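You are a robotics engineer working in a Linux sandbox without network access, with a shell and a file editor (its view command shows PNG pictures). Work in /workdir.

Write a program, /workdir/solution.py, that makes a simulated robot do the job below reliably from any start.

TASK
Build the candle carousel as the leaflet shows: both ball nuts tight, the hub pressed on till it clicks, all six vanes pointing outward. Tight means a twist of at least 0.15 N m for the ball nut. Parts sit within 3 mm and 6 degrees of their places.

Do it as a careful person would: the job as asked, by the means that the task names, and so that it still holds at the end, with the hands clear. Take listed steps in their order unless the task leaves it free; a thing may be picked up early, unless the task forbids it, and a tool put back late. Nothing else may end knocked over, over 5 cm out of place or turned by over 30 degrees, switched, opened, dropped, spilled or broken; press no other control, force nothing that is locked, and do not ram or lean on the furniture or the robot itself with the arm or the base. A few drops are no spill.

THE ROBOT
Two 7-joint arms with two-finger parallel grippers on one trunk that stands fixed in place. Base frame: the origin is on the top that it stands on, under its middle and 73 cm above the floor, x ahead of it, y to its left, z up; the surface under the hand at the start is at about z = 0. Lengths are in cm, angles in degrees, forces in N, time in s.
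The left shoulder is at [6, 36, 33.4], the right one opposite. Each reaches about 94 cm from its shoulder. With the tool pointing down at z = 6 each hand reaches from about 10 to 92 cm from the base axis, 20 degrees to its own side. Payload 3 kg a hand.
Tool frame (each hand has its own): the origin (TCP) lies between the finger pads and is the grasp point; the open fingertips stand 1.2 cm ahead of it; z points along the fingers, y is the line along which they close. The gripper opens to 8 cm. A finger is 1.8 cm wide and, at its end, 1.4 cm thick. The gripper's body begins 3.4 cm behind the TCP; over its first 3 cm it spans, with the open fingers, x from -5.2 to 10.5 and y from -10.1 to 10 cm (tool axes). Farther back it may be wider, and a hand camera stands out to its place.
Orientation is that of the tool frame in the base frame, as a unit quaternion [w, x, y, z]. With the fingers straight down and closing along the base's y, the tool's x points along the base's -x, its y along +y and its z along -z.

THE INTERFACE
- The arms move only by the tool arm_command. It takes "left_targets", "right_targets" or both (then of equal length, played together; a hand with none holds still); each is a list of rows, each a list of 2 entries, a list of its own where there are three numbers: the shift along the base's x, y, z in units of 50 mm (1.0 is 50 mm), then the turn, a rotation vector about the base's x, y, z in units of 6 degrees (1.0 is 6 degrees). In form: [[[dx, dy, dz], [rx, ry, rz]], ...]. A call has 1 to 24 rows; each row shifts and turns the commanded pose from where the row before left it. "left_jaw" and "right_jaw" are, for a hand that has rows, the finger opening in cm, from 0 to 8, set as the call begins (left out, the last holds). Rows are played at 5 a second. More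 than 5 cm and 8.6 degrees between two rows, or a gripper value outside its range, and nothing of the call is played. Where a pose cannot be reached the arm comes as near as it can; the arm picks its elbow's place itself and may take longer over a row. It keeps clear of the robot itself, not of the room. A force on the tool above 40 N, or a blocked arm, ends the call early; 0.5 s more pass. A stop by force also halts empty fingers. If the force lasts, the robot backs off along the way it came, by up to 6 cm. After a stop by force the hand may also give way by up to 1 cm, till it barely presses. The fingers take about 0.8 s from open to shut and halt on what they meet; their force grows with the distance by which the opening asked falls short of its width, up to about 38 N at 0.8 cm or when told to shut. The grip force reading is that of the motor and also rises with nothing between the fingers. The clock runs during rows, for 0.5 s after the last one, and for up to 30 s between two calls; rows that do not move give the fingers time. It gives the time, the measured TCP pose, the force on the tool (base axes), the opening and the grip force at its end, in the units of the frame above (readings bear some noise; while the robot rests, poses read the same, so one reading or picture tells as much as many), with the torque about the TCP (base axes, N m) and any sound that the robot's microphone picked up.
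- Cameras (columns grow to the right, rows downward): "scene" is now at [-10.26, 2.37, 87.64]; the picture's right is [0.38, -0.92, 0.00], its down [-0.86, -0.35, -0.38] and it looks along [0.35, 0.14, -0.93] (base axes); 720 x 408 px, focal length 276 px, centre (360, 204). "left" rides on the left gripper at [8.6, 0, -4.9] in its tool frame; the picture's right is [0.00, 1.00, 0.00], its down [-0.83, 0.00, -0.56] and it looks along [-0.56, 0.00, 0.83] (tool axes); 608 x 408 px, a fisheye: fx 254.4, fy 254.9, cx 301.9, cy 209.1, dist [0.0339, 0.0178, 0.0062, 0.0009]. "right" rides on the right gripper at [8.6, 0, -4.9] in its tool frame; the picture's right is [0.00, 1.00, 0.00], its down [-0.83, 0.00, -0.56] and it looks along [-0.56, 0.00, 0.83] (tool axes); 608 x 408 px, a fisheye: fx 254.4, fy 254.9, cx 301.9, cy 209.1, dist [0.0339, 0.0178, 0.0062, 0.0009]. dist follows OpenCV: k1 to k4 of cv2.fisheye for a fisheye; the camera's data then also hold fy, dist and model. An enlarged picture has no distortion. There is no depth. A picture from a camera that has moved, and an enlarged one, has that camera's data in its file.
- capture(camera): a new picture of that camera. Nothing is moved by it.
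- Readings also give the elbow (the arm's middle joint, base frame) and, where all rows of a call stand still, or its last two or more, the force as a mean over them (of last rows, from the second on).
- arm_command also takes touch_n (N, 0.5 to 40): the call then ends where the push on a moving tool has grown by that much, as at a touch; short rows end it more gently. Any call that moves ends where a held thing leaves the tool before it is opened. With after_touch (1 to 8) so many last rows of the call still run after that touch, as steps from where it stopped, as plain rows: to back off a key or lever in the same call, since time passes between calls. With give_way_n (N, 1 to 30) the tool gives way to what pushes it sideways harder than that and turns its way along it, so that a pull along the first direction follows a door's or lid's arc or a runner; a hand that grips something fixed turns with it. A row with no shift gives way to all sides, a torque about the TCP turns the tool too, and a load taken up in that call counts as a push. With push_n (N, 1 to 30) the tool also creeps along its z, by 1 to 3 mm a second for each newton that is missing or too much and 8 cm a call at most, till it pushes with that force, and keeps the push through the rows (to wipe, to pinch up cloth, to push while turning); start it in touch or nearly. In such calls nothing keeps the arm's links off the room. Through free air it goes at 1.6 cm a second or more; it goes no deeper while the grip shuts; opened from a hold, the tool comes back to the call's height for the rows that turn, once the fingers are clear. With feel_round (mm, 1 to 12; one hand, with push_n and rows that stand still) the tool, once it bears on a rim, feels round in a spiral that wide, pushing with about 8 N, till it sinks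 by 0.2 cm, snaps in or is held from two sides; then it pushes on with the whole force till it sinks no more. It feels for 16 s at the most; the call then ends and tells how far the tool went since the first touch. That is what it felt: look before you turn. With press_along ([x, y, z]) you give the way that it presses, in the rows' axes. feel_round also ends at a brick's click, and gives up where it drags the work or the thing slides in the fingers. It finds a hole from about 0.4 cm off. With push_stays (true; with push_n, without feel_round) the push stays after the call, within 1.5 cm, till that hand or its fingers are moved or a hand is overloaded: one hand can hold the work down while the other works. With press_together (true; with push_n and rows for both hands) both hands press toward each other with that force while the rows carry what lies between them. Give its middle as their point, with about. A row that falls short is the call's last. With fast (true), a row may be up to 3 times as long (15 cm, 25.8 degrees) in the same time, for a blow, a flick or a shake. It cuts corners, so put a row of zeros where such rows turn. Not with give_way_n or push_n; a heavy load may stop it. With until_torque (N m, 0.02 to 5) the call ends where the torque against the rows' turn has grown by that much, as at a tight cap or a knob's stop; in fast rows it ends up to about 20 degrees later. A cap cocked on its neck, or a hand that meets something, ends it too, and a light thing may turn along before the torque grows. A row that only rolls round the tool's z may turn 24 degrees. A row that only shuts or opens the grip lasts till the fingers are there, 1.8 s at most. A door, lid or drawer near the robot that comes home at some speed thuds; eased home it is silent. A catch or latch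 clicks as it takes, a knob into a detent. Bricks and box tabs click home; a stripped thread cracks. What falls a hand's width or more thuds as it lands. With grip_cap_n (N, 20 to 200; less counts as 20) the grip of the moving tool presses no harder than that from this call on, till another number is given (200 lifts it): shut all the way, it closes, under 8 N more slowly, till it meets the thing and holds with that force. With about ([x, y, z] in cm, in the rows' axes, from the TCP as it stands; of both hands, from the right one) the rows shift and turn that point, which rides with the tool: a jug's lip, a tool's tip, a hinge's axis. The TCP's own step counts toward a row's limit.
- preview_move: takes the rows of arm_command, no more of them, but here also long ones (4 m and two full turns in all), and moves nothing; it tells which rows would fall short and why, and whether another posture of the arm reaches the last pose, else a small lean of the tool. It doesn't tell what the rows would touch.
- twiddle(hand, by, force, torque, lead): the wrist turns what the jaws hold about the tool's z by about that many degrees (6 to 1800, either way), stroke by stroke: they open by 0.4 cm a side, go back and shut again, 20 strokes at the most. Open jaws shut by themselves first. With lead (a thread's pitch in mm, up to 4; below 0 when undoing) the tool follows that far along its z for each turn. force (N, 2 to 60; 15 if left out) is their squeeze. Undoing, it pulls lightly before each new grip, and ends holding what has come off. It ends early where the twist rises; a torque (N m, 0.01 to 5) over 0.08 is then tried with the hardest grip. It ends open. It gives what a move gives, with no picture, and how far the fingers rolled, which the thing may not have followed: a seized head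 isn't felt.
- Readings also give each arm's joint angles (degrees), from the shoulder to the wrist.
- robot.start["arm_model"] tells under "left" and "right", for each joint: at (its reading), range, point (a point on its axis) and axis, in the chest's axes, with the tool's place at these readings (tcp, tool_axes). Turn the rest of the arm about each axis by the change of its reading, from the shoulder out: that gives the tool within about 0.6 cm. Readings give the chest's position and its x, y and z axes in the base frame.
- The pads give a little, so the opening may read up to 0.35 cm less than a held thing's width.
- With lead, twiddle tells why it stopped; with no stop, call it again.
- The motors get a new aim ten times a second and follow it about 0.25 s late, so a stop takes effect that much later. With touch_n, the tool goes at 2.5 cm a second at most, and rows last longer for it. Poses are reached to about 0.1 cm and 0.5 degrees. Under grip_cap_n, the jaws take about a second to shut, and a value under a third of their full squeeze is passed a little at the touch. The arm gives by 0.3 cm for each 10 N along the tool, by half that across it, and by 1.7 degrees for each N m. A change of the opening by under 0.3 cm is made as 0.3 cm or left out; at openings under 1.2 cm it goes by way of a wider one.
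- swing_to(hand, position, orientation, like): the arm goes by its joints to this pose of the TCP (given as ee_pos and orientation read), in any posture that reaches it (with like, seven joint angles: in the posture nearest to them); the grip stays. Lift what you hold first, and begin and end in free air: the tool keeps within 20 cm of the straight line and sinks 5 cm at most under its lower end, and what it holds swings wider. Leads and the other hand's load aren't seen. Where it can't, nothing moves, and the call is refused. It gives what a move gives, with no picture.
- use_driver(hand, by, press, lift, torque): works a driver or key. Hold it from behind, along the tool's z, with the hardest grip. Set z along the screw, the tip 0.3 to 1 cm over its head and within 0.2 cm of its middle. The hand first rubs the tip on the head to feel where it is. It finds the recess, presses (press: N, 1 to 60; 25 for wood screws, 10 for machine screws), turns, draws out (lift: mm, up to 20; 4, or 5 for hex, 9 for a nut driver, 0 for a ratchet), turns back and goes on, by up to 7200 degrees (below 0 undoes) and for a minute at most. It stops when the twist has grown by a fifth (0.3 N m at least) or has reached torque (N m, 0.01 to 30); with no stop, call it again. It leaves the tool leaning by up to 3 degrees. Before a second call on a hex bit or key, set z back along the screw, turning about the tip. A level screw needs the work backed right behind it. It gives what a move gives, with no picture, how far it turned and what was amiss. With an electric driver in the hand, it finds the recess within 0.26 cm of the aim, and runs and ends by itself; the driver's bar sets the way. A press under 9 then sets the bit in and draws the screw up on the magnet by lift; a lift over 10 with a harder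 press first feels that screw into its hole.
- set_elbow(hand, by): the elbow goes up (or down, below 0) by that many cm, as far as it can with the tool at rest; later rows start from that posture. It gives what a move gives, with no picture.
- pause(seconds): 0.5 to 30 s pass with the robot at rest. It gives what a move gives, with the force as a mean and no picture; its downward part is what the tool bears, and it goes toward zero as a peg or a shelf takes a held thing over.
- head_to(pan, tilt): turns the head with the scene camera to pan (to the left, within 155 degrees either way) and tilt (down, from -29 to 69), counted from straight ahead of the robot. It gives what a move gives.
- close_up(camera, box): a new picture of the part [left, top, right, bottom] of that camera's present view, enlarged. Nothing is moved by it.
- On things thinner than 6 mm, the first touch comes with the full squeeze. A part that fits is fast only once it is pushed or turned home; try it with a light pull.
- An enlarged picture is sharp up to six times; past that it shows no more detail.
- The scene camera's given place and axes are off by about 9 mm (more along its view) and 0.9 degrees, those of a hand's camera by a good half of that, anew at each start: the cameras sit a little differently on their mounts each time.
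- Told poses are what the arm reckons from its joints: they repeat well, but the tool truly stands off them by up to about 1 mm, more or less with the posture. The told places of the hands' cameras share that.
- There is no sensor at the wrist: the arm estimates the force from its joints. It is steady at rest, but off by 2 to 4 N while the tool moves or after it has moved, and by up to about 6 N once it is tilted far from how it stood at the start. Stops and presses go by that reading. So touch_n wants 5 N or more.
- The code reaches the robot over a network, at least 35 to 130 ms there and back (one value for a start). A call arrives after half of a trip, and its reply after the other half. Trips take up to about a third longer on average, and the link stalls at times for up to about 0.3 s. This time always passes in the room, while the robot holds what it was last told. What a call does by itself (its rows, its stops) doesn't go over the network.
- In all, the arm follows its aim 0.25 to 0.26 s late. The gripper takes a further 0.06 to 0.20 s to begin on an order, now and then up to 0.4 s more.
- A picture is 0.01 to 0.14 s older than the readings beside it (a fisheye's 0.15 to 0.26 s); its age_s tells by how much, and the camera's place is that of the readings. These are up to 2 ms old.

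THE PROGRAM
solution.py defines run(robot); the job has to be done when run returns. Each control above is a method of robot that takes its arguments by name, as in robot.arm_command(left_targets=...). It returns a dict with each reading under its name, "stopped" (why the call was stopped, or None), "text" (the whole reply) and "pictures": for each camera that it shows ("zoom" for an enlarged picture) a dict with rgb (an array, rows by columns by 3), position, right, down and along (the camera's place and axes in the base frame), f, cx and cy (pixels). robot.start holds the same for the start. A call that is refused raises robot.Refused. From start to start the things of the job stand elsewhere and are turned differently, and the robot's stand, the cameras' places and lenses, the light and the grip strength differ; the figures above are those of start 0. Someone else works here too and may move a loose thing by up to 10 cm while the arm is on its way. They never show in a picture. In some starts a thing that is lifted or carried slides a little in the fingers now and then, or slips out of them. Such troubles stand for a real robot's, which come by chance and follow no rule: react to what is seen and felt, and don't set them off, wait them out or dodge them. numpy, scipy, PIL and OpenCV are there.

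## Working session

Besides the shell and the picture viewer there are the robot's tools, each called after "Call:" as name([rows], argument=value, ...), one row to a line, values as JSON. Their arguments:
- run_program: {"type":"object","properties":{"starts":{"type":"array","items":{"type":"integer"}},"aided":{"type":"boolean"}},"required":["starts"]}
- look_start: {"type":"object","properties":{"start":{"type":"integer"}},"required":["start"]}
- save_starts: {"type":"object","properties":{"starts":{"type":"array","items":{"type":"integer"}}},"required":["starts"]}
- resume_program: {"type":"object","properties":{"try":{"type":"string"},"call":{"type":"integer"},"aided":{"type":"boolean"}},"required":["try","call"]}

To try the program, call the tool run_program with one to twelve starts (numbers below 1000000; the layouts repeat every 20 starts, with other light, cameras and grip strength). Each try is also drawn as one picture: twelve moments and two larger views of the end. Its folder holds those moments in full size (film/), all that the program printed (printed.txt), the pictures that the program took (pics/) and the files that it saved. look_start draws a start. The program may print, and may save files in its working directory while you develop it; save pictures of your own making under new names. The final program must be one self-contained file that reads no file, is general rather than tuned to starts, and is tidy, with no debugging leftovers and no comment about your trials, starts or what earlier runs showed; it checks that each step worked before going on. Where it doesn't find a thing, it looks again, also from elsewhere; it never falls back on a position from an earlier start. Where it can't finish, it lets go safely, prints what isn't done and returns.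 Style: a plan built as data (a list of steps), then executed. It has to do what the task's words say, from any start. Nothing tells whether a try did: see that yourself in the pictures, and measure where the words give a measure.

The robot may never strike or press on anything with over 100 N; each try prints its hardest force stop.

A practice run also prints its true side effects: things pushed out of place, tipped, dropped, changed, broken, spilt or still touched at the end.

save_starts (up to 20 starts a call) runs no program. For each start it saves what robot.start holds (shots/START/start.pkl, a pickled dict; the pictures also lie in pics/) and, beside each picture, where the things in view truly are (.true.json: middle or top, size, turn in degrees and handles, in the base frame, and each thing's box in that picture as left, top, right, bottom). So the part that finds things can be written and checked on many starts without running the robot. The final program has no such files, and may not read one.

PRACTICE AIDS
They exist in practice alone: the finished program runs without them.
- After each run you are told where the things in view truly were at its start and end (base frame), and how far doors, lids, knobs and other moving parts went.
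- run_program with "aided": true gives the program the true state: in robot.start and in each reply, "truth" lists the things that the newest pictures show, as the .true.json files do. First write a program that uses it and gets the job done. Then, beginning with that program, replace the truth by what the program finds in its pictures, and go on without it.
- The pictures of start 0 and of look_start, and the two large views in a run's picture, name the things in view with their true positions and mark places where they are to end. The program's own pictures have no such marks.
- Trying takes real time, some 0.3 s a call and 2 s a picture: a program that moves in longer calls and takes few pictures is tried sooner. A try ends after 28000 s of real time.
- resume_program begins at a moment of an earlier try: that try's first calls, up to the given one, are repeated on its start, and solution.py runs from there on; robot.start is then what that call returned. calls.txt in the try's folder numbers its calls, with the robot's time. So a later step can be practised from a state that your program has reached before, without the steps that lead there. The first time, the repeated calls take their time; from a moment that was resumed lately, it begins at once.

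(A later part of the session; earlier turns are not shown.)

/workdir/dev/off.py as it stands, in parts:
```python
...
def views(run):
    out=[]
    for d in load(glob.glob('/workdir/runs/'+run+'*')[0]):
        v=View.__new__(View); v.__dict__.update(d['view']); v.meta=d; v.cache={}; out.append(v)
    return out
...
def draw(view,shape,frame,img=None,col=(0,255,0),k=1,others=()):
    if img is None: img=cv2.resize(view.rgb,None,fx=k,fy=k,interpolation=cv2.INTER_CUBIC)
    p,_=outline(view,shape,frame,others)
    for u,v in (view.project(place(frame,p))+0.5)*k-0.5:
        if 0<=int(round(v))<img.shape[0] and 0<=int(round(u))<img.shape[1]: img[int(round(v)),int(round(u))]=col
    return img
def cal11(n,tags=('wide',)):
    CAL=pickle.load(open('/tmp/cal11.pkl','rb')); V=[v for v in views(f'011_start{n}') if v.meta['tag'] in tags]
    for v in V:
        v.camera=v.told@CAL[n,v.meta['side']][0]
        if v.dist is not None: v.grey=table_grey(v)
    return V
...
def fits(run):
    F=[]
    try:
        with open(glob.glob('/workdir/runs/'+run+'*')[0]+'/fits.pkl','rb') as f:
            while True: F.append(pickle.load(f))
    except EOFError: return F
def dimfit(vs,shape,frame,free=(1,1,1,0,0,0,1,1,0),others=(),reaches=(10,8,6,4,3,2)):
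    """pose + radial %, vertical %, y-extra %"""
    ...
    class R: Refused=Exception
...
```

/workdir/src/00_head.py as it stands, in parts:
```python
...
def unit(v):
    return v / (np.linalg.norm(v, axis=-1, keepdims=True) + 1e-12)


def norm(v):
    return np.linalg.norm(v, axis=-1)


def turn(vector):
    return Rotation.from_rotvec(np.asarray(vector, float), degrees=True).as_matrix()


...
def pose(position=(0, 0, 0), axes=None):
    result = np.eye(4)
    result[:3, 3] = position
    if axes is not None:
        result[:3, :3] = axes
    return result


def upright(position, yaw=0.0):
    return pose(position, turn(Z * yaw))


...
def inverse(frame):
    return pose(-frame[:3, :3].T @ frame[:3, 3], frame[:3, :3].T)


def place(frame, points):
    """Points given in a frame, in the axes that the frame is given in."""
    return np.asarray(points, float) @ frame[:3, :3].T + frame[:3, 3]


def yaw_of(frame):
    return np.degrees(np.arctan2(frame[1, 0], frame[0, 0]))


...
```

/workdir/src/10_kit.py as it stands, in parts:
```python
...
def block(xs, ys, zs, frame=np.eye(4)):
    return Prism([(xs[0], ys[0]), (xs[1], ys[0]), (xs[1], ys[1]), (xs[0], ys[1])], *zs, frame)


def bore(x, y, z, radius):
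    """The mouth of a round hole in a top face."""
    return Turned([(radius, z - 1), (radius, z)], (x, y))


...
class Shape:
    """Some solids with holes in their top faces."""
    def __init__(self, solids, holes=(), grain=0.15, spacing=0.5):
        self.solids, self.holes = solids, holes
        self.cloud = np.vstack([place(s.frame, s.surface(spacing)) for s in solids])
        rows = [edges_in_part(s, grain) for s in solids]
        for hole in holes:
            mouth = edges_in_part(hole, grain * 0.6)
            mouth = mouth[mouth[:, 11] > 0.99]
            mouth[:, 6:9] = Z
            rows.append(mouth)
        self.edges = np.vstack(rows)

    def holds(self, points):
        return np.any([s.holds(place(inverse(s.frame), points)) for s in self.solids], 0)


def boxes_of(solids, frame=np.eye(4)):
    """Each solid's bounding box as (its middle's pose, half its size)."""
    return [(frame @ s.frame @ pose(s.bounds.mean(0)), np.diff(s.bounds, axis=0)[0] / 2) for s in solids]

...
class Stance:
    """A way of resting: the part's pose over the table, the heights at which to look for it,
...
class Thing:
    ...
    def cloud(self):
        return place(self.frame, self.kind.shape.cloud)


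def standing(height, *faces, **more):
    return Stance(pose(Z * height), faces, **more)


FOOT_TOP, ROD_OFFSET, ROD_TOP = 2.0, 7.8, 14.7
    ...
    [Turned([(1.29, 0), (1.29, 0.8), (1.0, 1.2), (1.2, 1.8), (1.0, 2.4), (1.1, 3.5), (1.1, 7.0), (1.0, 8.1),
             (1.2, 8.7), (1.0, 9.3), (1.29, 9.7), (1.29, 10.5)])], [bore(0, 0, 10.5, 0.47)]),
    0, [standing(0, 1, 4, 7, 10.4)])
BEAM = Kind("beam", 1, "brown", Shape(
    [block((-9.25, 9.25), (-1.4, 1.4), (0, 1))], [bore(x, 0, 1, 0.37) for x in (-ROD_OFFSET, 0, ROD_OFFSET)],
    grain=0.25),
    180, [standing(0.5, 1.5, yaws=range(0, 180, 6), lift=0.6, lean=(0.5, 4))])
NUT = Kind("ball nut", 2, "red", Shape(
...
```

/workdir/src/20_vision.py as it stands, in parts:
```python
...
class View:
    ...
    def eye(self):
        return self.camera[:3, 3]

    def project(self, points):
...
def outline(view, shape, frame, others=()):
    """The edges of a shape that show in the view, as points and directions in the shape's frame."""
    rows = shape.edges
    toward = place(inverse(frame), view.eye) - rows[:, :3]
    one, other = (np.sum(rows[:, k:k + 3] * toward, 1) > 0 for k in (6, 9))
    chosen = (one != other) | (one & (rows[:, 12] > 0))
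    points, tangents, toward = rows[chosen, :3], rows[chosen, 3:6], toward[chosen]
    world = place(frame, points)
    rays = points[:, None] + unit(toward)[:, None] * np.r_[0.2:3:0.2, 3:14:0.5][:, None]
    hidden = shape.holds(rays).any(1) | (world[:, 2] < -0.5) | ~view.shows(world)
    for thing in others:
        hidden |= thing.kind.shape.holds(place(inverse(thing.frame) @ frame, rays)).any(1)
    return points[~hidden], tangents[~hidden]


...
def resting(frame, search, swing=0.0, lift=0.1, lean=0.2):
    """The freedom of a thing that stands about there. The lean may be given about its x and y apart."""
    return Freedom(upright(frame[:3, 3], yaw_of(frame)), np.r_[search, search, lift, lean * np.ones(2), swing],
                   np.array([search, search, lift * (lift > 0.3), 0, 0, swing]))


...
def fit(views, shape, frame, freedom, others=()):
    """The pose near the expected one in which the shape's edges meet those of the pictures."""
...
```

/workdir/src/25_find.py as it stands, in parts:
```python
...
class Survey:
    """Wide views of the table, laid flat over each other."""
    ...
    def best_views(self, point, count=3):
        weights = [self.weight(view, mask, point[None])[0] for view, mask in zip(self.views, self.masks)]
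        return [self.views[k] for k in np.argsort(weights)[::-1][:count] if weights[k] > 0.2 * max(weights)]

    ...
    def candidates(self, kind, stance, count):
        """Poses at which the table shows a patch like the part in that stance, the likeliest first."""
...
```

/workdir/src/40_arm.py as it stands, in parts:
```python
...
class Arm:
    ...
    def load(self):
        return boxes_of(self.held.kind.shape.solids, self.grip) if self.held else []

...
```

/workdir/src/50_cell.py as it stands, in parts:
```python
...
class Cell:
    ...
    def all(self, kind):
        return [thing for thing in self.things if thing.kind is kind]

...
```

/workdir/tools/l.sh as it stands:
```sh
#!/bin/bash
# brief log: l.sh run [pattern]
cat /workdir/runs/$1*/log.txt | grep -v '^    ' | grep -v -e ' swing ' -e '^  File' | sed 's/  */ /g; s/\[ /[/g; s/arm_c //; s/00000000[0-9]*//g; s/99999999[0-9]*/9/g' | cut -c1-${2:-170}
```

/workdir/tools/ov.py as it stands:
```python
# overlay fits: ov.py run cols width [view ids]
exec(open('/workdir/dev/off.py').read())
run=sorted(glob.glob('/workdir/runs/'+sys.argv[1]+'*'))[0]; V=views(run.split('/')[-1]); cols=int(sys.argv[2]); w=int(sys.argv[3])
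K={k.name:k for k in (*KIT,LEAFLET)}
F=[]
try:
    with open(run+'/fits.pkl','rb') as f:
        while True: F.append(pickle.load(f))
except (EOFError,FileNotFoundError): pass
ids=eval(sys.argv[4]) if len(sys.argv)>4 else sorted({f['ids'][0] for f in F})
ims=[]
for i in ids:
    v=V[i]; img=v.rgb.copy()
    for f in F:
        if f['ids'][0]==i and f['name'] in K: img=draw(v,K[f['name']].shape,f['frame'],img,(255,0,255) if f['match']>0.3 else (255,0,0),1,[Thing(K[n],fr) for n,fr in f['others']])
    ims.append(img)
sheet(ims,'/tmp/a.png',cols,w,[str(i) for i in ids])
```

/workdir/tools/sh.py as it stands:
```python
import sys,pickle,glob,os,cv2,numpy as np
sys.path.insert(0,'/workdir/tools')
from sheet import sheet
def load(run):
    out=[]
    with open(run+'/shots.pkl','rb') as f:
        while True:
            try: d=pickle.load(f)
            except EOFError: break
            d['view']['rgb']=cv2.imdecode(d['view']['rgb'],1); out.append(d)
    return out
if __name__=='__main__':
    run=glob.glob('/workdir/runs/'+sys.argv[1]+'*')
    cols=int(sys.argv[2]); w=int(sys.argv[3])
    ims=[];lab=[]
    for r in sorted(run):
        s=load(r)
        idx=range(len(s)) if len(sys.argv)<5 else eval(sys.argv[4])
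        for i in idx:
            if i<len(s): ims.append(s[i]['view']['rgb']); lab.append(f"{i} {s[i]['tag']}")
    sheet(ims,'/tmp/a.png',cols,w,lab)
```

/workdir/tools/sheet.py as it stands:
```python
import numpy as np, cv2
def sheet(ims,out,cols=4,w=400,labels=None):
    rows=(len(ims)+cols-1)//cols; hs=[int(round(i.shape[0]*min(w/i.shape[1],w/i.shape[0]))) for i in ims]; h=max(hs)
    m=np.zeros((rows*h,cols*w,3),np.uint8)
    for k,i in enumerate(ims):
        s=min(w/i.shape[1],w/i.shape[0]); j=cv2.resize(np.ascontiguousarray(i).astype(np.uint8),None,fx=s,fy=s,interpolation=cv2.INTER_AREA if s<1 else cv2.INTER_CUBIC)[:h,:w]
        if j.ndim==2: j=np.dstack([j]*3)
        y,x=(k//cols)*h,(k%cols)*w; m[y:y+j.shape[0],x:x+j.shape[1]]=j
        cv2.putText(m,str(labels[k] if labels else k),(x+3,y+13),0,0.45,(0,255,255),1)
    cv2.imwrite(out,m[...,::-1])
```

Call:
resume_program(try="016_start3", call=213)

```text
start 3: the program ran to its end; ended at 566 s after 162 calls; force stops 0; side effects: carousel beam is still touched; picture: runs/018_start3/film.png
truly, at the start (base frame, cm): carousel foot middle [31.6, 5.5, 7.4], turned -97.0 degrees; tall tealight middle [21.9, -10.1, 1.0], turned -84.0 degrees; tall tealight middle [15.1, -13.7, 1.0], turned -111.0 degrees; tall tealight middle [17.4, -22.4, 1.0], turned -119.0 degrees; tall tealight middle [22.1, -30.4, 1.0], turned -79.0 degrees; turntable with spindle middle [42.5, -13.0, 9.3], turned -90.0 degrees; turned tree middle [39.0, -22.7, 3.5], turned -90.0 degrees; turned pillar middle [33.6, -10.8, 5.3], turned -100.0 degrees; turned tree middle [39.0, -28.3, 3.5], turned -90.0 degrees; turned pillar middle [28.9, -15.9, 5.3], turned -77.0 degrees; cross beam middle [42.0, 30.3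, 0.5], turned -82.0 degrees; wooden vane middle [24.5, 39.9, 1.9], turned -90.0 degrees; wooden vane middle [29.7, 39.9, 1.9], turned -90.0 degrees; wooden vane middle [34.9, 39.9, 1.9], turned -90.0 degrees; wooden vane middle [24.5, 25.9, 1.9], turned -90.0 degrees; wooden vane middle [29.7, 25.9, 1.9], turned -90.0 degrees
truly, at the end (base frame, cm): carousel foot middle [31.6, 5.4, 7.4], turned -96.0 degrees; tall tealight middle [38.2, 9.1, 2.2], turned -75.0 degrees; tall tealight middle [37.4, 0.4, 2.2], turned 33.0 degrees; tall tealight middle [25.0, 1.7, 2.2], turned -140.0 degrees; tall tealight middle [22.1, -30.4, 1.0], turned -79.0 degrees; turntable with spindle middle [31.6, 5.4, 9.5], turned -99.0 degrees; turned tree middle [28.7, 5.9, 5.7], turned 126.0 degrees; turned pillar middle [30.8, -2.4, 7.3], turned -106.0 degrees; turned tree middle [34.4, 4.9, 5.7], turned -39.0 degrees; turned pillar middle [32.4, 13.2, 7.3], turned -96.0 degrees; cross beam middle [35.1, 5.5, 21.0], turned 84.0 degrees; wooden vane middle [24.5, 39.9, 1.9], turned -90.0 degrees; wooden vane middle [29.7, 39.9, 1.9], turned -90.0 degrees; wooden vane middle [34.9, 39.9, 1.9], turned -90.0 degrees; wooden vane middle [24.5, 25.9, 1.9], turned -90.0 degrees; wooden vane middle [29.7, 25.9, 1.9], turned -90.0 degrees
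the hand met something on its way to the beam; looking again
FAILED the turntable is not where it was
```

```bash
cd /workdir; tools/l.sh 018_start3 150 | grep -v -e ' r 3 t' -e ' l 3 t' | sed -n '/STATE 8/,$p' | cut -c1-130 | head -75
```

```text
STATE 8 call 291 real 225
WAY pillar [28.93 -15.84 -0. ] left tilt 0 yaws 150 129 cost 1.53 0.0 0.96 [66. 19. -0. 124. -0. 37. -144.] [41. -31. -0. 159. -0.
 #295 l 2 {'left_jaw': 3.98} t 443.6 [38.97 38.98 53.99] F [0. 0.1 -0.8] g 3.95 
 fit pillar [14] m 0.78 [28.85 -15.88 -0.12] d [-0.08 -0.04 -0.11] [0. 0.1 -0. ] lean 0.05
 #301 l 1 t 450.9 [28.9 -15.83 13.75] F [0.6 0.9 -0.4] g 3.95 
 #302 l 9 {'touch_n': 8} t 453.3 [28.81 -16. 10.46] F [0. -0.5 -0.1] g 3.95 
 fit pillar [15, 14] m 0.79 [28.83 -15.89 -0.11] d [-0.02 -0.01 0.01] [0.1 0.1 0. ] lean 0.18
 #305 l 2 {'left_jaw': 0.0} t 456.1 [28.82 -15.86 10.28] F [-0.4 -1.1 0.2] g 2.42 
 #306 l 5 t 457.7 [28.82 -15.85 13.86] F [1.4 0.3 -1.8] g 2.42 
 fit pillar [16] m 0.77 [28.82 -15.84 3.47] d [-0.03 0.02 0. ] [0.1 -0. -0. ] lean 0.21
 fit pillar [16] m 0.77 [28.82 -15.84 3.48] d [-0.02 0.02 0.01] [0.1 -0. 0. ] lean 0.22
 #313 l 4 t 465.8 [32.41 14.64 27.16] F [0.1 -0.1 -0.7] g 2.42 
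 fit pillar [17] m 0.78 [32.43 14.61 16.77] d [0.02 -0.01 -0. ] [-0.1 -0.1 -0. ] lean 0.05
 fit pillar [17] m 0.78 [32.43 14.61 16.77] d [0.02 -0.01 -0.01] [-0.2 -0.1 -0. ] lean 0.12
 fit foot [17] m 0.79 [31.57 5.4 -0.08] d [0.01 0. -0.09] [0.1 -0.1 -0.1] lean 0.09
 #315 l 2 t 467.4 [32.36 13.14 26.46] F [-0.2 0.1 0.4] g 2.42 
 #316 l 4 t 468.8 [32.38 13.15 25.52] F [0.5 0.3 -0.6] g 2.42 
 fit pillar [18] m 0.77 [32.34 13.17 15.13] d [-0.01 0.02 0. ] [0.2 0. -0. ] lean 0.42
 fit pillar [18] m 0.77 [32.34 13.17 15.14] d [-0.01 0.02 0.01] [0.2 0. -0. ] lean 0.43
 fit foot [18, 17] m 0.79 [31.56 5.41 -0.11] d [-0.01 0.02 -0.03] [-0. -0.1 0.2] lean 0.05
 #321 l 8 {'touch_n': 7} t 475.2 [32.36 13.21 24.44] F [0.4 -1.3 -0.4] g 2.42 
 #322 l 24 {'touch_n': 10} t 480.6 [32.4 13.19 18.48] F [0.6 -0.7 0.7] g 2.42 
 #323 l 23 {'touch_n': 10} t 485.8 [32.39 13.13 12.72] F [0.5 0.6 -0.8] g 2.42 
 #324 l 6 {'touch_n': 10} t 487.9 [32.33 13.23 12.27] F [1.7 -2.8 1.4] g 2.42 
 #325 l 2 {'left_jaw': 3.38} t 489.1 [32.34 13.27 12.17] F [0.8 -0.5 -0.9] g 3.42 
 #326 l 5 t 490.7 [32.29 13.28 15.67] F [0.9 -0.1 -0.6] g 3.42 
 fit pillar [19] m 0.77 [32.36 13.24 1.9 ] d [-0.01 0. 0.02] [0.1 0.2 0. ] lean 0.24
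STATE 9 call 327 real 323
WAY beam [42.09 30.38 0.02] right tilt 0 yaws 98 84 cost 3.25 1.54 0.88 [67. 63. -5. 62. -2. 51. -32.] [60. 4. -0. 132. 0. 44. -24
 #332 r 2 {'right_jaw': 4.19} t 502.4 [38.99 -39.03 54. ] F [-2.1 0.8 0.1] g 4.19 
 fit beam [20] m 0.89 [42.08 30.52 -0.23] d [-0.01 0.15 -0.25] [0.7 0.2 0.1] lean 7.14
 #339 r 1 t 512.2 [41.45 33.92 4.77] F [-1.8 -0.8 0.9] g 4.19 
 #340 r 9 {'touch_n': 8} t 514.5 [41.42 33.9 1.69] F [-0.2 -0.3 2.8] g 4.19 in row 9 (right hand): the force on the tool changed b
 #341 r 2 {'right_jaw': 4.19} t 515.5 [41.42 33.91 1.7 ] F [-0.2 -0.2 2.6] g 4.19 
 #343 r 11 t 518.5 [41.37 33.88 22.01] F [-1.3 -0.1 0.5] g 4.19 
 fit vane [22] m 0.88 [29.68 43.95 0.44] d [-0.05 0.19 0.03] [0. 0. -0.] lean 0.05
 fit vane [22] m 0.69 [29.57 29.66 0.42] d [-0.13 -0.12 -0.02] [-0. 0. -0.] lean 0.05
 fit vane [22] m 0.86 [34.88 43.99 0.45] d [-0.03 0.24 0.03] [-0. 0. 0.] lean 0.01
 fit vane [22] m 0.83 [24.41 29.88 0.44] d [-0.07 0.09 0.02] [0. 0. 0.] lean 0.07
 fit vane [22] m 0.9 [34.88 29.95 0.47] d [-0.02 0.17 0.03] [0. 0. -0.] lean 0.02
 found [('beam', 41.9, 30.2, 0.3, 98, 0)]
WAY beam [41.93 30.18 0.27] left tilt 0 yaws 98 -96 cost 1.26 0.34 0.04 [3. 10. 0. 163. 0. 7. 101.] [54. -10. -0. 149. -0. 41. -42
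 #355 l 2 {'left_jaw': 4.19} t 541.5 [38.97 38.99 54.02] F [0. 0.2 -0.5] g 4.21 
 fit beam [23] m 0.97 [42. 30.51 -0.36] d [0.07 0.33 -0.63] [0.8 0.1 0.1] lean 0.79
 #361 l 1 t 548.0 [41.32 34.61 4.67] F [-0.6 -0.4 0. ] g 4.21 
 #362 l 9 {'touch_n': 8} t 550.5 [41.39 34.6 1.34] F [0.7 -0.5 0.2] g 4.21 
 fit beam [24, 23] m 0.87 [41.98 30.48 -0.29] d [-0.02 -0.03 0.07] [-0.2 0.1 -0. ] lean 0.59
 #365 l 2 {'left_jaw': 0.0} t 553.5 [41.4 34.62 1.29] F [0.2 -0.4 3.4] g 2.72 
 #366 l 5 t 555.1 [41.36 34.65 4.69] F [1.2 -0.2 -0.1] g 2.72 
 fit beam [25] m 0.9 [41.94 30.58 3.12] d [-0.02 0.06 0.01] [-0.2 -0. -0.1] lean 0.43
 fit beam [25] m 0.89 [41.94 30.59 3.12] d [-0.02 0.08 0.01] [-0.2 0. -0.1] lean 0.41
 fit foot [26] m 0.38 [31.53 5.32 -0.11] d [-0.03 -0.09 0. ] [0. -0. -0.] lean 0.07
 #374 l 6 t 566.1 [34.63 1.23 21.75] F [-0.4 -0.1 -0.4] g 2.72 
 fit beam [27] m 0.9 [35.07 5.34 20.21] d [-0.01 0.01 -0.01] [-0.1 -0. 0.1] lean 0.15
 fit beam [27] m 0.88 [35.07 5.33 20.2 ] d [-0.01 0. -0.02] [-0. -0. 0.1] lean 0.15
 fit foot [27] m 0.54 [31.56 5.32 -0.12] d [0.03 -0. -0.01] [-0. 0. 0.] lean 0.03
 fit turntable [27] m 0.24 [31.55 5.33 0.44] d [0.01 0.02 0. ] [0.6 -1. 4.5] lean 1.02
Traceback (most recent call last):
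<run_path>.Failed: the turntable is not where it was
```

```bash
cd /workdir; python3 tools/ov.py 018_start3 2 608 '[24,26,27,18]'; cat > /tmp/t.py <<'E'
exec(open('/workdir/dev/off.py').read())
V=views('018_start3'); F=fits('018_start3')
f=[f for f in F if f['name']=='beam' and f['ids']==[24,23]][0]
fr=upright(f['frame'][:3,3]*(1,1,0),yaw_of(f['frame']))
for ids in ([23],[24],[20],[20,21,22,23,24]):
    print(ids,dimfit([V[i] for i in ids],BEAM.shape,fr,free=(1,1,0,0,0,1,1,0,1)))
print(dimfit([V[i] for i in ids],BEAM.shape,fr,free=(1,1,1,1,1,1,1,1,1)))
E
python3 /tmp/t.py
```

```text
[23] (array([41.98, 30.56,  0.  ]), array([ 0.  ,  0.  , -0.03]), array([-4.59,  0.  ,  0.58]), np.float64(0.16291372928700226))
[24] (array([41.99, 30.24,  0.  ]), array([0.  , 0.  , 0.01]), array([-1.9 ,  0.  , -3.91]), np.float64(0.1595483671753567))
[20] (array([41.99, 30.36,  0.  ]), array([0.  , 0.  , 0.03]), array([-0.79,  0.  , -1.96]), np.float64(0.1902274467738888))
[20, 21, 22, 23, 24] (array([42.01, 30.34,  0.  ]), array([0.  , 0.  , 0.02]), array([-2.21,  0.  , -1.58]), np.float64(0.35154347628734917))
(array([42.  , 30.52,  0.75]), array([-0.37,  4.51,  0.04]), array([   0.47, -101.67,   -0.37]), np.float64(0.2538122872871582))
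```

View /tmp/a.png

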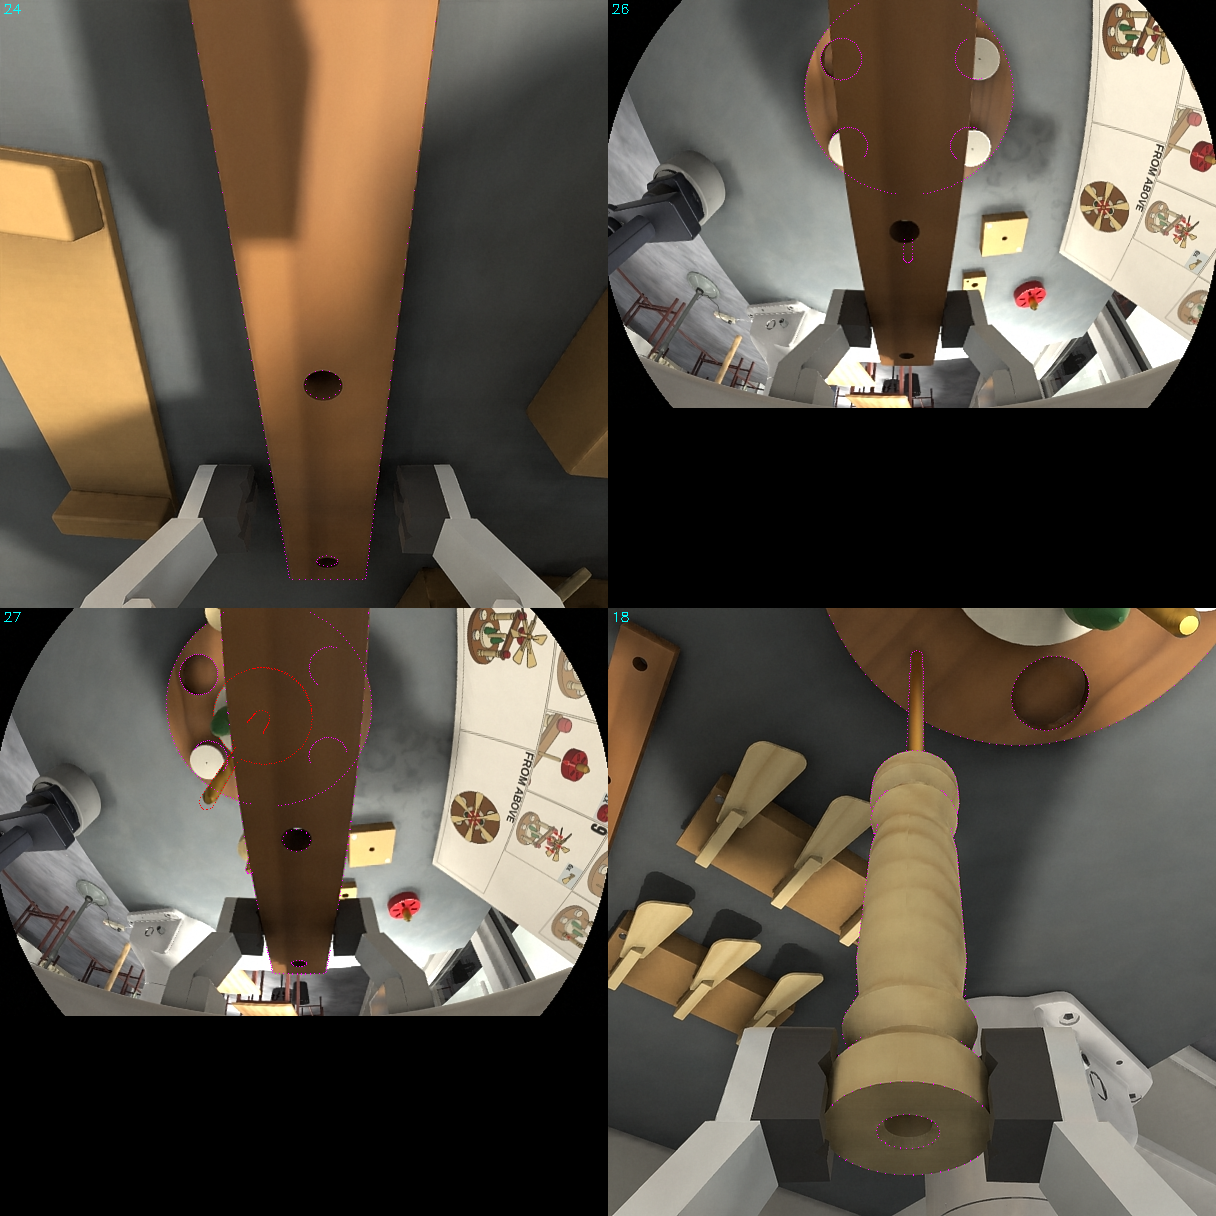

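```bash
cd /workdir; python3 - <<'E'
import json,glob
seen={}
for f in glob.glob('shots/*/pics/*.true.json'):
    d=json.load(open(f))
    for t in (d if isinstance(d,list) else d.get('things',d.values())):
        seen.setdefault(t.get('name'),[]).append(t)
for n,l in seen.items(): print(n,len(l),{k:v for k,v in l[0].items() if k not in('name','box')})
print(sorted({(t['middle'][2],tuple(t['size'])) for t in seen['cross beam']}))
E
```

```text
carousel foot 60 {'centre': [31.6, 5.5, 7.4], 'size': [20.5, 20.5, 14.7], 'yaw': -97.0, 'tilt': 0, 'foot_top_z': [0.0, 14.7]}
tall tealight 240 {'centre': [21.9, -10.1, 1.0], 'size': [3.8, 3.8, 1.9], 'yaw': -84.0, 'tilt': 0, 'foot_top_z': [0.0, 1.9]}
turntable with spindle 60 {'centre': [42.5, -13.0, 9.3], 'size': [9.0, 9.0, 18.0], 'yaw': -90.0, 'tilt': 0, 'foot_top_z': [0.3, 18.3]}
turned tree 120 {'centre': [39.0, -22.7, 3.5], 'size': [2.5, 2.5, 6.2], 'yaw': -90.0, 'tilt': 0, 'foot_top_z': [0.4, 6.6]}
turned pillar 120 {'centre': [33.6, -10.8, 5.3], 'size': [2.5, 2.5, 10.5], 'yaw': -100.0, 'tilt': 0, 'foot_top_z': [0.0, 10.5]}
cross beam 60 {'centre': [42.0, 30.3, 0.5], 'size': [18.6, 2.8, 1.0], 'yaw': -82.0, 'tilt': 0, 'foot_top_z': [0.0, 1.0]}
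wooden vane 300 {'centre': [24.5, 39.9, 1.9], 'size': [9.4, 3.2, 3.1], 'yaw': -90.0, 'tilt': 0, 'foot_top_z': [0.4, 3.5]}Traceback (most recent call last):
  File "<stdin>", line 8, in <module>
KeyError: 'middle'
```

```bash
cd /workdir; python3 - <<'E'
import json,glob
for n in range(20):
    d=json.load(open(f'shots/{n}/pics/000_scene.true.json'))
    d=d if isinstance(d,list) else d.get('things')
    b=[t for t in d if t['name']=='cross beam'][0]; print(n,b['centre'],b['yaw'],b['tilt'],b['foot_top_z'],end=' | ')
E
cat > /tmp/t.py <<'E'
exec(open('/workdir/dev/off.py').read())
V=views('018_start3'); F=fits('018_start3')
f=[f for f in F if f['name']=='beam' and f['ids']==[24,23]][0]
print()
for i in (20,23,24):
  v=V[i]; print(i,v.eye,v.dist is None)
  for T in (0.6,0.8,1.0):
    sh=Shape([block((-9.3, 9.3), (-1.4, 1.4), (0, T))], [bore(x, 0, T, 0.37) for x in (-ROD_OFFSET, 0, ROD_OFFSET)],grain=0.25)
    print('  ',T,dimfit([v],sh,upright((42,30.4,0),yaw_of(f['frame'])),free=(1,1,0,0,0,1,0,0,0)))
ims=[]
for i,box in ((23,(200,60,400,330)),(20,(200,60,400,330))):
    im=draw(V[i],BEAM.shape,upright((42,30.4,0),yaw_of(f['frame'])),k=3); ims.append(im[box[1]*3:box[3]*3,box[0]*3:box[2]*3])
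sheet(ims,'/tmp/a.png',2,500,['23','20'])
E
python3 /tmp/t.py | sed 's/np.float64//g; s/array//g'
```

```text
0 [42.3, 43.7, 0.5] -83.0 0 [0.0, 1.0] | 1 [43.4, 36.3, 1.1] -70.0 4 [0.0, 2.2] | 2 [46.6, 22.9, 1.3] -78.0 5 [0.0, 2.7] | 3 [42.0, 30.3, 0.5] -82.0 0 [0.0, 1.0] | 4 [43.2, 31.5, 1.1] -106.0 28 [0.0, 2.2] | 5 [45.8, 24.6, 1.5] -91.0 6 [0.0, 2.9] | 6 [42.1, 41.6, 0.5] -88.0 0 [0.0, 1.0] | 7 [43.6, 43.9, 0.5] -93.0 0 [0.0, 1.0] | 8 [43.0, 40.4, 0.5] -96.0 0 [0.0, 1.0] | 9 [44.4, 37.1, 1.3] -79.0 15 [0.0, 2.6] | 10 [43.6, 30.2, 1.1] -71.0 28 [0.0, 2.2] | 11 [41.8, 48.1, 0.5] -76.0 0 [0.0, 1.0] | 12 [46.3, 42.2, 1.7] -85.0 0 [1.2, 2.2] | 13 [42.4, 39.2, 0.5] -98.0 0 [0.0, 1.0] | 14 [42.4, 43.7, 0.5] -93.0 0 [0.0, 1.0] | 15 [43.0, 33.7, 0.5] -92.0 0 [0.0, 1.0] | 16 [44.4, 25.3, 1.2] -102.0 32 [0.0, 2.3] | 17 [44.7, 36.9, 1.1] -108.0 29 [0.0, 2.2] | 18 [42.5, 44.8, 0.5] -75.0 0 [0.0, 1.0] | 19 [48.9, 35.9, 1.7] -101.0 0 [1.2, 2.2] | 
20 [42.16 25.66  9.93] False
   0.6 (([41.98, 30.59,  0.  ]), ([0.  , 0.  , 0.02]), ([0., 0., 0.]), (0.4736617907525126))
   0.8 (([41.98, 30.5 ,  0.  ]), ([0.  , 0.  , 0.04]), ([0., 0., 0.]), (0.2735012392577777))
   1.0 (([42.01, 30.36,  0.  ]), ([0.  , 0.  , 0.32]), ([0., 0., 0.]), (0.5894822305502251))
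23 [42.37 25.98  9.95] False
   0.6 (([41.97, 30.73,  0.  ]), ([ 0.  ,  0.  , -0.03]), ([0., 0., 0.]), (0.2285040628707215))
   0.8 (([42.02, 30.41,  0.  ]), ([0.  , 0.  , 0.15]), ([0., 0., 0.]), (0.3700468070801527))
   1.0 (([42.08, 30.24,  0.  ]), ([0.  , 0.  , 0.12]), ([0., 0., 0.]), (0.31188508086998923))
24 [42.4  26.13  5.93] True
   0.6 (([41.97, 30.65,  0.  ]), ([0.  , 0.  , 0.01]), ([0., 0., 0.]), (0.13048529208561002))
   0.8 (([41.95, 30.45,  0.  ]), ([ 0.  ,  0.  , -0.04]), ([0., 0., 0.]), (0.23882722337797524))
   1.0 (([42.1 , 30.07,  0.  ]), ([0.  , 0.  , 0.07]), ([0., 0., 0.]), (0.2098126608310767))
```

View /tmp/a.png

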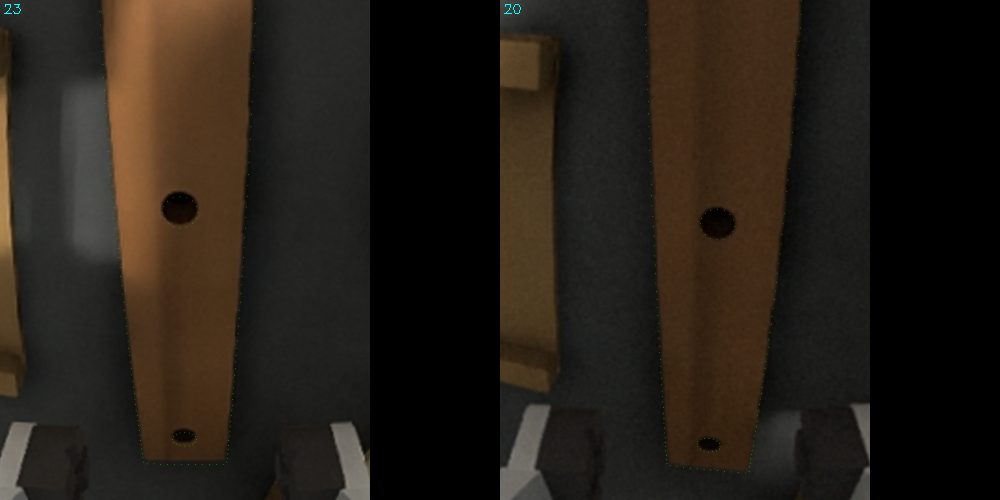

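```bash
cd /workdir; cat > /tmp/t.py <<'E'
exec(open('/workdir/dev/off.py').read())
V=views('018_start3')
ims=[V[24].rgb[420:760,330:640] if V[24].rgb.shape[0]>700 else V[24].rgb]; print(V[24].rgb.shape)
for run in ('015_start4',):
    W=[v for v in views(run) if v.dist is not None][:12]
    for v in sorted(W,key=lambda v:norm(v.eye[:2]-(43,31)))[:3]:
        c=v.project(np.array([44,32,1.0])).astype(int); ims.append(cv2.resize(v.rgb[max(c[1]-70,0):c[1]+70,max(c[0]-70,0):c[0]+70],None,fx=3,fy=3,interpolation=cv2.INTER_CUBIC))
sheet(ims,'/tmp/a.png',4,380,list('abcd'))
E
python3 /tmp/t.py
```

```text
(608, 608, 3)
```

View /tmp/a.png

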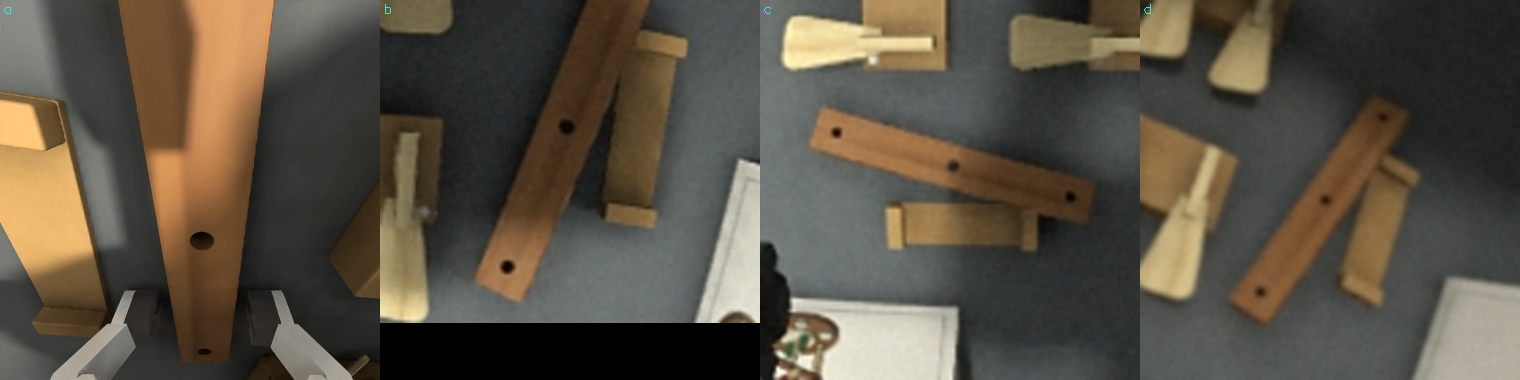

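```bash
cd /workdir; python3 - <<'E'
s=open('src/10_kit.py').read()
s=s.replace('''        self.edges = np.vstack(rows)

    def holds(self, points):
        return np.any([s.holds(place(inverse(s.frame), points)) for s in self.solids], 0)
''','''        self.edges = np.vstack(rows)
        self.bounds = self.cloud.min(0) - 0.2, self.cloud.max(0) + 0.2

    def holds(self, points):
        held = ((points > self.bounds[0]) & (points < self.bounds[1])).all(-1)
        if held.any():
            held[held] = np.any([s.holds(place(inverse(s.frame), points[held])) for s in self.solids], 0)
        return held
''')
s=s.replace('''    [block((-9.25, 9.25), (-1.4, 1.4), (0, 1))], [bore''','''    [block((-9.27, 9.27), (-1.37, 1.37), (0, 1))], [bore''')
s=s.replace('''    180, [standing(0.5, 1.5, yaws=range(0, 180, 6), lift=0.6, lean=(0.5, 4))])''','''    180, [Stance(pose(Z * 0.6, turn(X * roll)), (1.5,), range(0, 180, 6), 0.6, (5, 4)) for roll in (0, -25, 25)])''')
s=s.replace("[bore(0, 0, 10.5, 0.47)]","[bore(0, 0, 10.5, 0.39)]")
open('src/10_kit.py','w').write(s)
s=open('src/20_vision.py').read()
s=s.replace('''    rays = points[:, None] + unit(toward)[:, None] * np.r_[0.2:3:0.2, 3:14:0.5][:, None]
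''','''    steps = np.minimum(np.r_[0.2:3:0.2, 3:28:0.5], norm(toward)[:, None])
    rays = points[:, None] + unit(toward)[:, None] * steps[..., None]
''')
open('src/20_vision.py','w').write(s)
E
cat dev/f1.py; cat > /tmp/t.py <<'E'
exec(open('/workdir/dev/off.py').read())
from scipy.spatial.transform import Rotation as R
for n in (1,3,4,5):
    V=cal11(n); S=Survey(V,[])
    t=time.time()
    for st in BEAM.stances:
        sc,fr=S.candidates(BEAM,st,3)[0]
        if abs(fr[0,3]-44)>4: sc,fr=[c for c in S.candidates(BEAM,st,6) if abs(c[1][0,3]-44)<4 and c[1][1,3]>20][0]
        vs=S.best_views(fr[:3,3],3)
        s=fit(vs,BEAM.shape,fr,resting(fr,0.6,5,st.lift,st.lean))
        print(n,len(vs),round(sc,2),round(s.match,2),s.frame[:3,3],R.from_matrix(s.frame[:3,:3]).as_euler('xyz',degrees=True).round(1),place(s.frame,BEAM.shape.cloud)[:,2].min().round(2),place(s.frame,BEAM.shape.cloud)[:,2].max().round(2))
    print(round(time.time()-t,1))
E
python3 /tmp/t.py
```

```text
exec(open('/workdir/dev/off.py').read())
VERB=len(sys.argv)>2
def say(*a):
    if VERB: print(*[round(float(x),2) if isinstance(x,(float,np.floating)) else x for x in a])
BASES=[(pose((6,y,20)),np.array([9.,9,20])) for y in (-36,36)]+[(pose((0,0,10)),np.array([5.,5,10]))]
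for n in eval(sys.argv[1]):
    V=cal11(n); t=time.time()
    S=Survey(V,BASES); known=S.find(LEAFLET,1,[])
    S=Survey(V,BASES+[(known[0].frame@pose((7.15,0,13.2),turn(Y*28.5)),np.array([.2,21,15]))])
    for kind in (FOOT,TURNTABLE,TREE,HUB,BEAM,VANE,PILLAR,TEALIGHT,NUT):
        known+=S.find(kind,kind.count,known)
    print(n,round(time.time()-t),len(known),[(k.kind.name[:4],*k.position.round(1).tolist(),round(yaw_of(k.frame))) for k in known])
    ims=[]
    for v in (V[0],V[3],V[2]):
        img=None
        for k in known: img=draw(v,k.kind.shape,k.frame,img,(255,0,255),2)
        ims.append(img)
    sheet(ims[:2],'/tmp/a.png',2,900)
1 3 0.72 0.7 [43.27 36.24  0.95] [ -4.1   2.7 110.5] 0.42 2.48
1 3 0.77 0.67 [43.45 36.27  0.95] [-18.7   3.7 110.1] -0.09 2.93
1 3 0.77 0.64 [43.18 36.18  0.69] [  8.3   1.9 110.7] 0.18 2.19
2.1
3 3 0.85 0.72 [42.   30.17 -0.31] [ 0.7  0.  98.2] -0.34 0.71
3 3 0.86 0.77 [42.09 30.4   0.29] [-18.2   0.6  97.9] -0.23 1.76
3 3 0.87 0.61 [41.69 30.33  0.36] [ 8.6  0.4 98.1] 0.09 1.62
2.0
4 3 0.79 0.9 [43.12 31.5   1.  ] [-11.9  -0.7  74.7] 0.61 2.37
4 3 0.81 0.89 [43.21 31.47  1.02] [-18.9  -0.5  74.6] 0.5 2.48
4 3 0.8 0.81 [42.95 31.57  0.94] [ 0.7 -0.2 74.6] 0.89 1.99
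2.0
5 3 0.75 0.7 [45.92 24.67  0.55] [-6.8 -4.8 88.6] -0.39 2.47
5 3 0.78 0.73 [46.1  24.68  0.81] [-22.7  -5.3  88.5] -0.58 3.11
5 3 0.78 0.61 [45.63 24.71  0.74] [ 6.7 -5.5 88.7] -0.31 2.79
2.2
```

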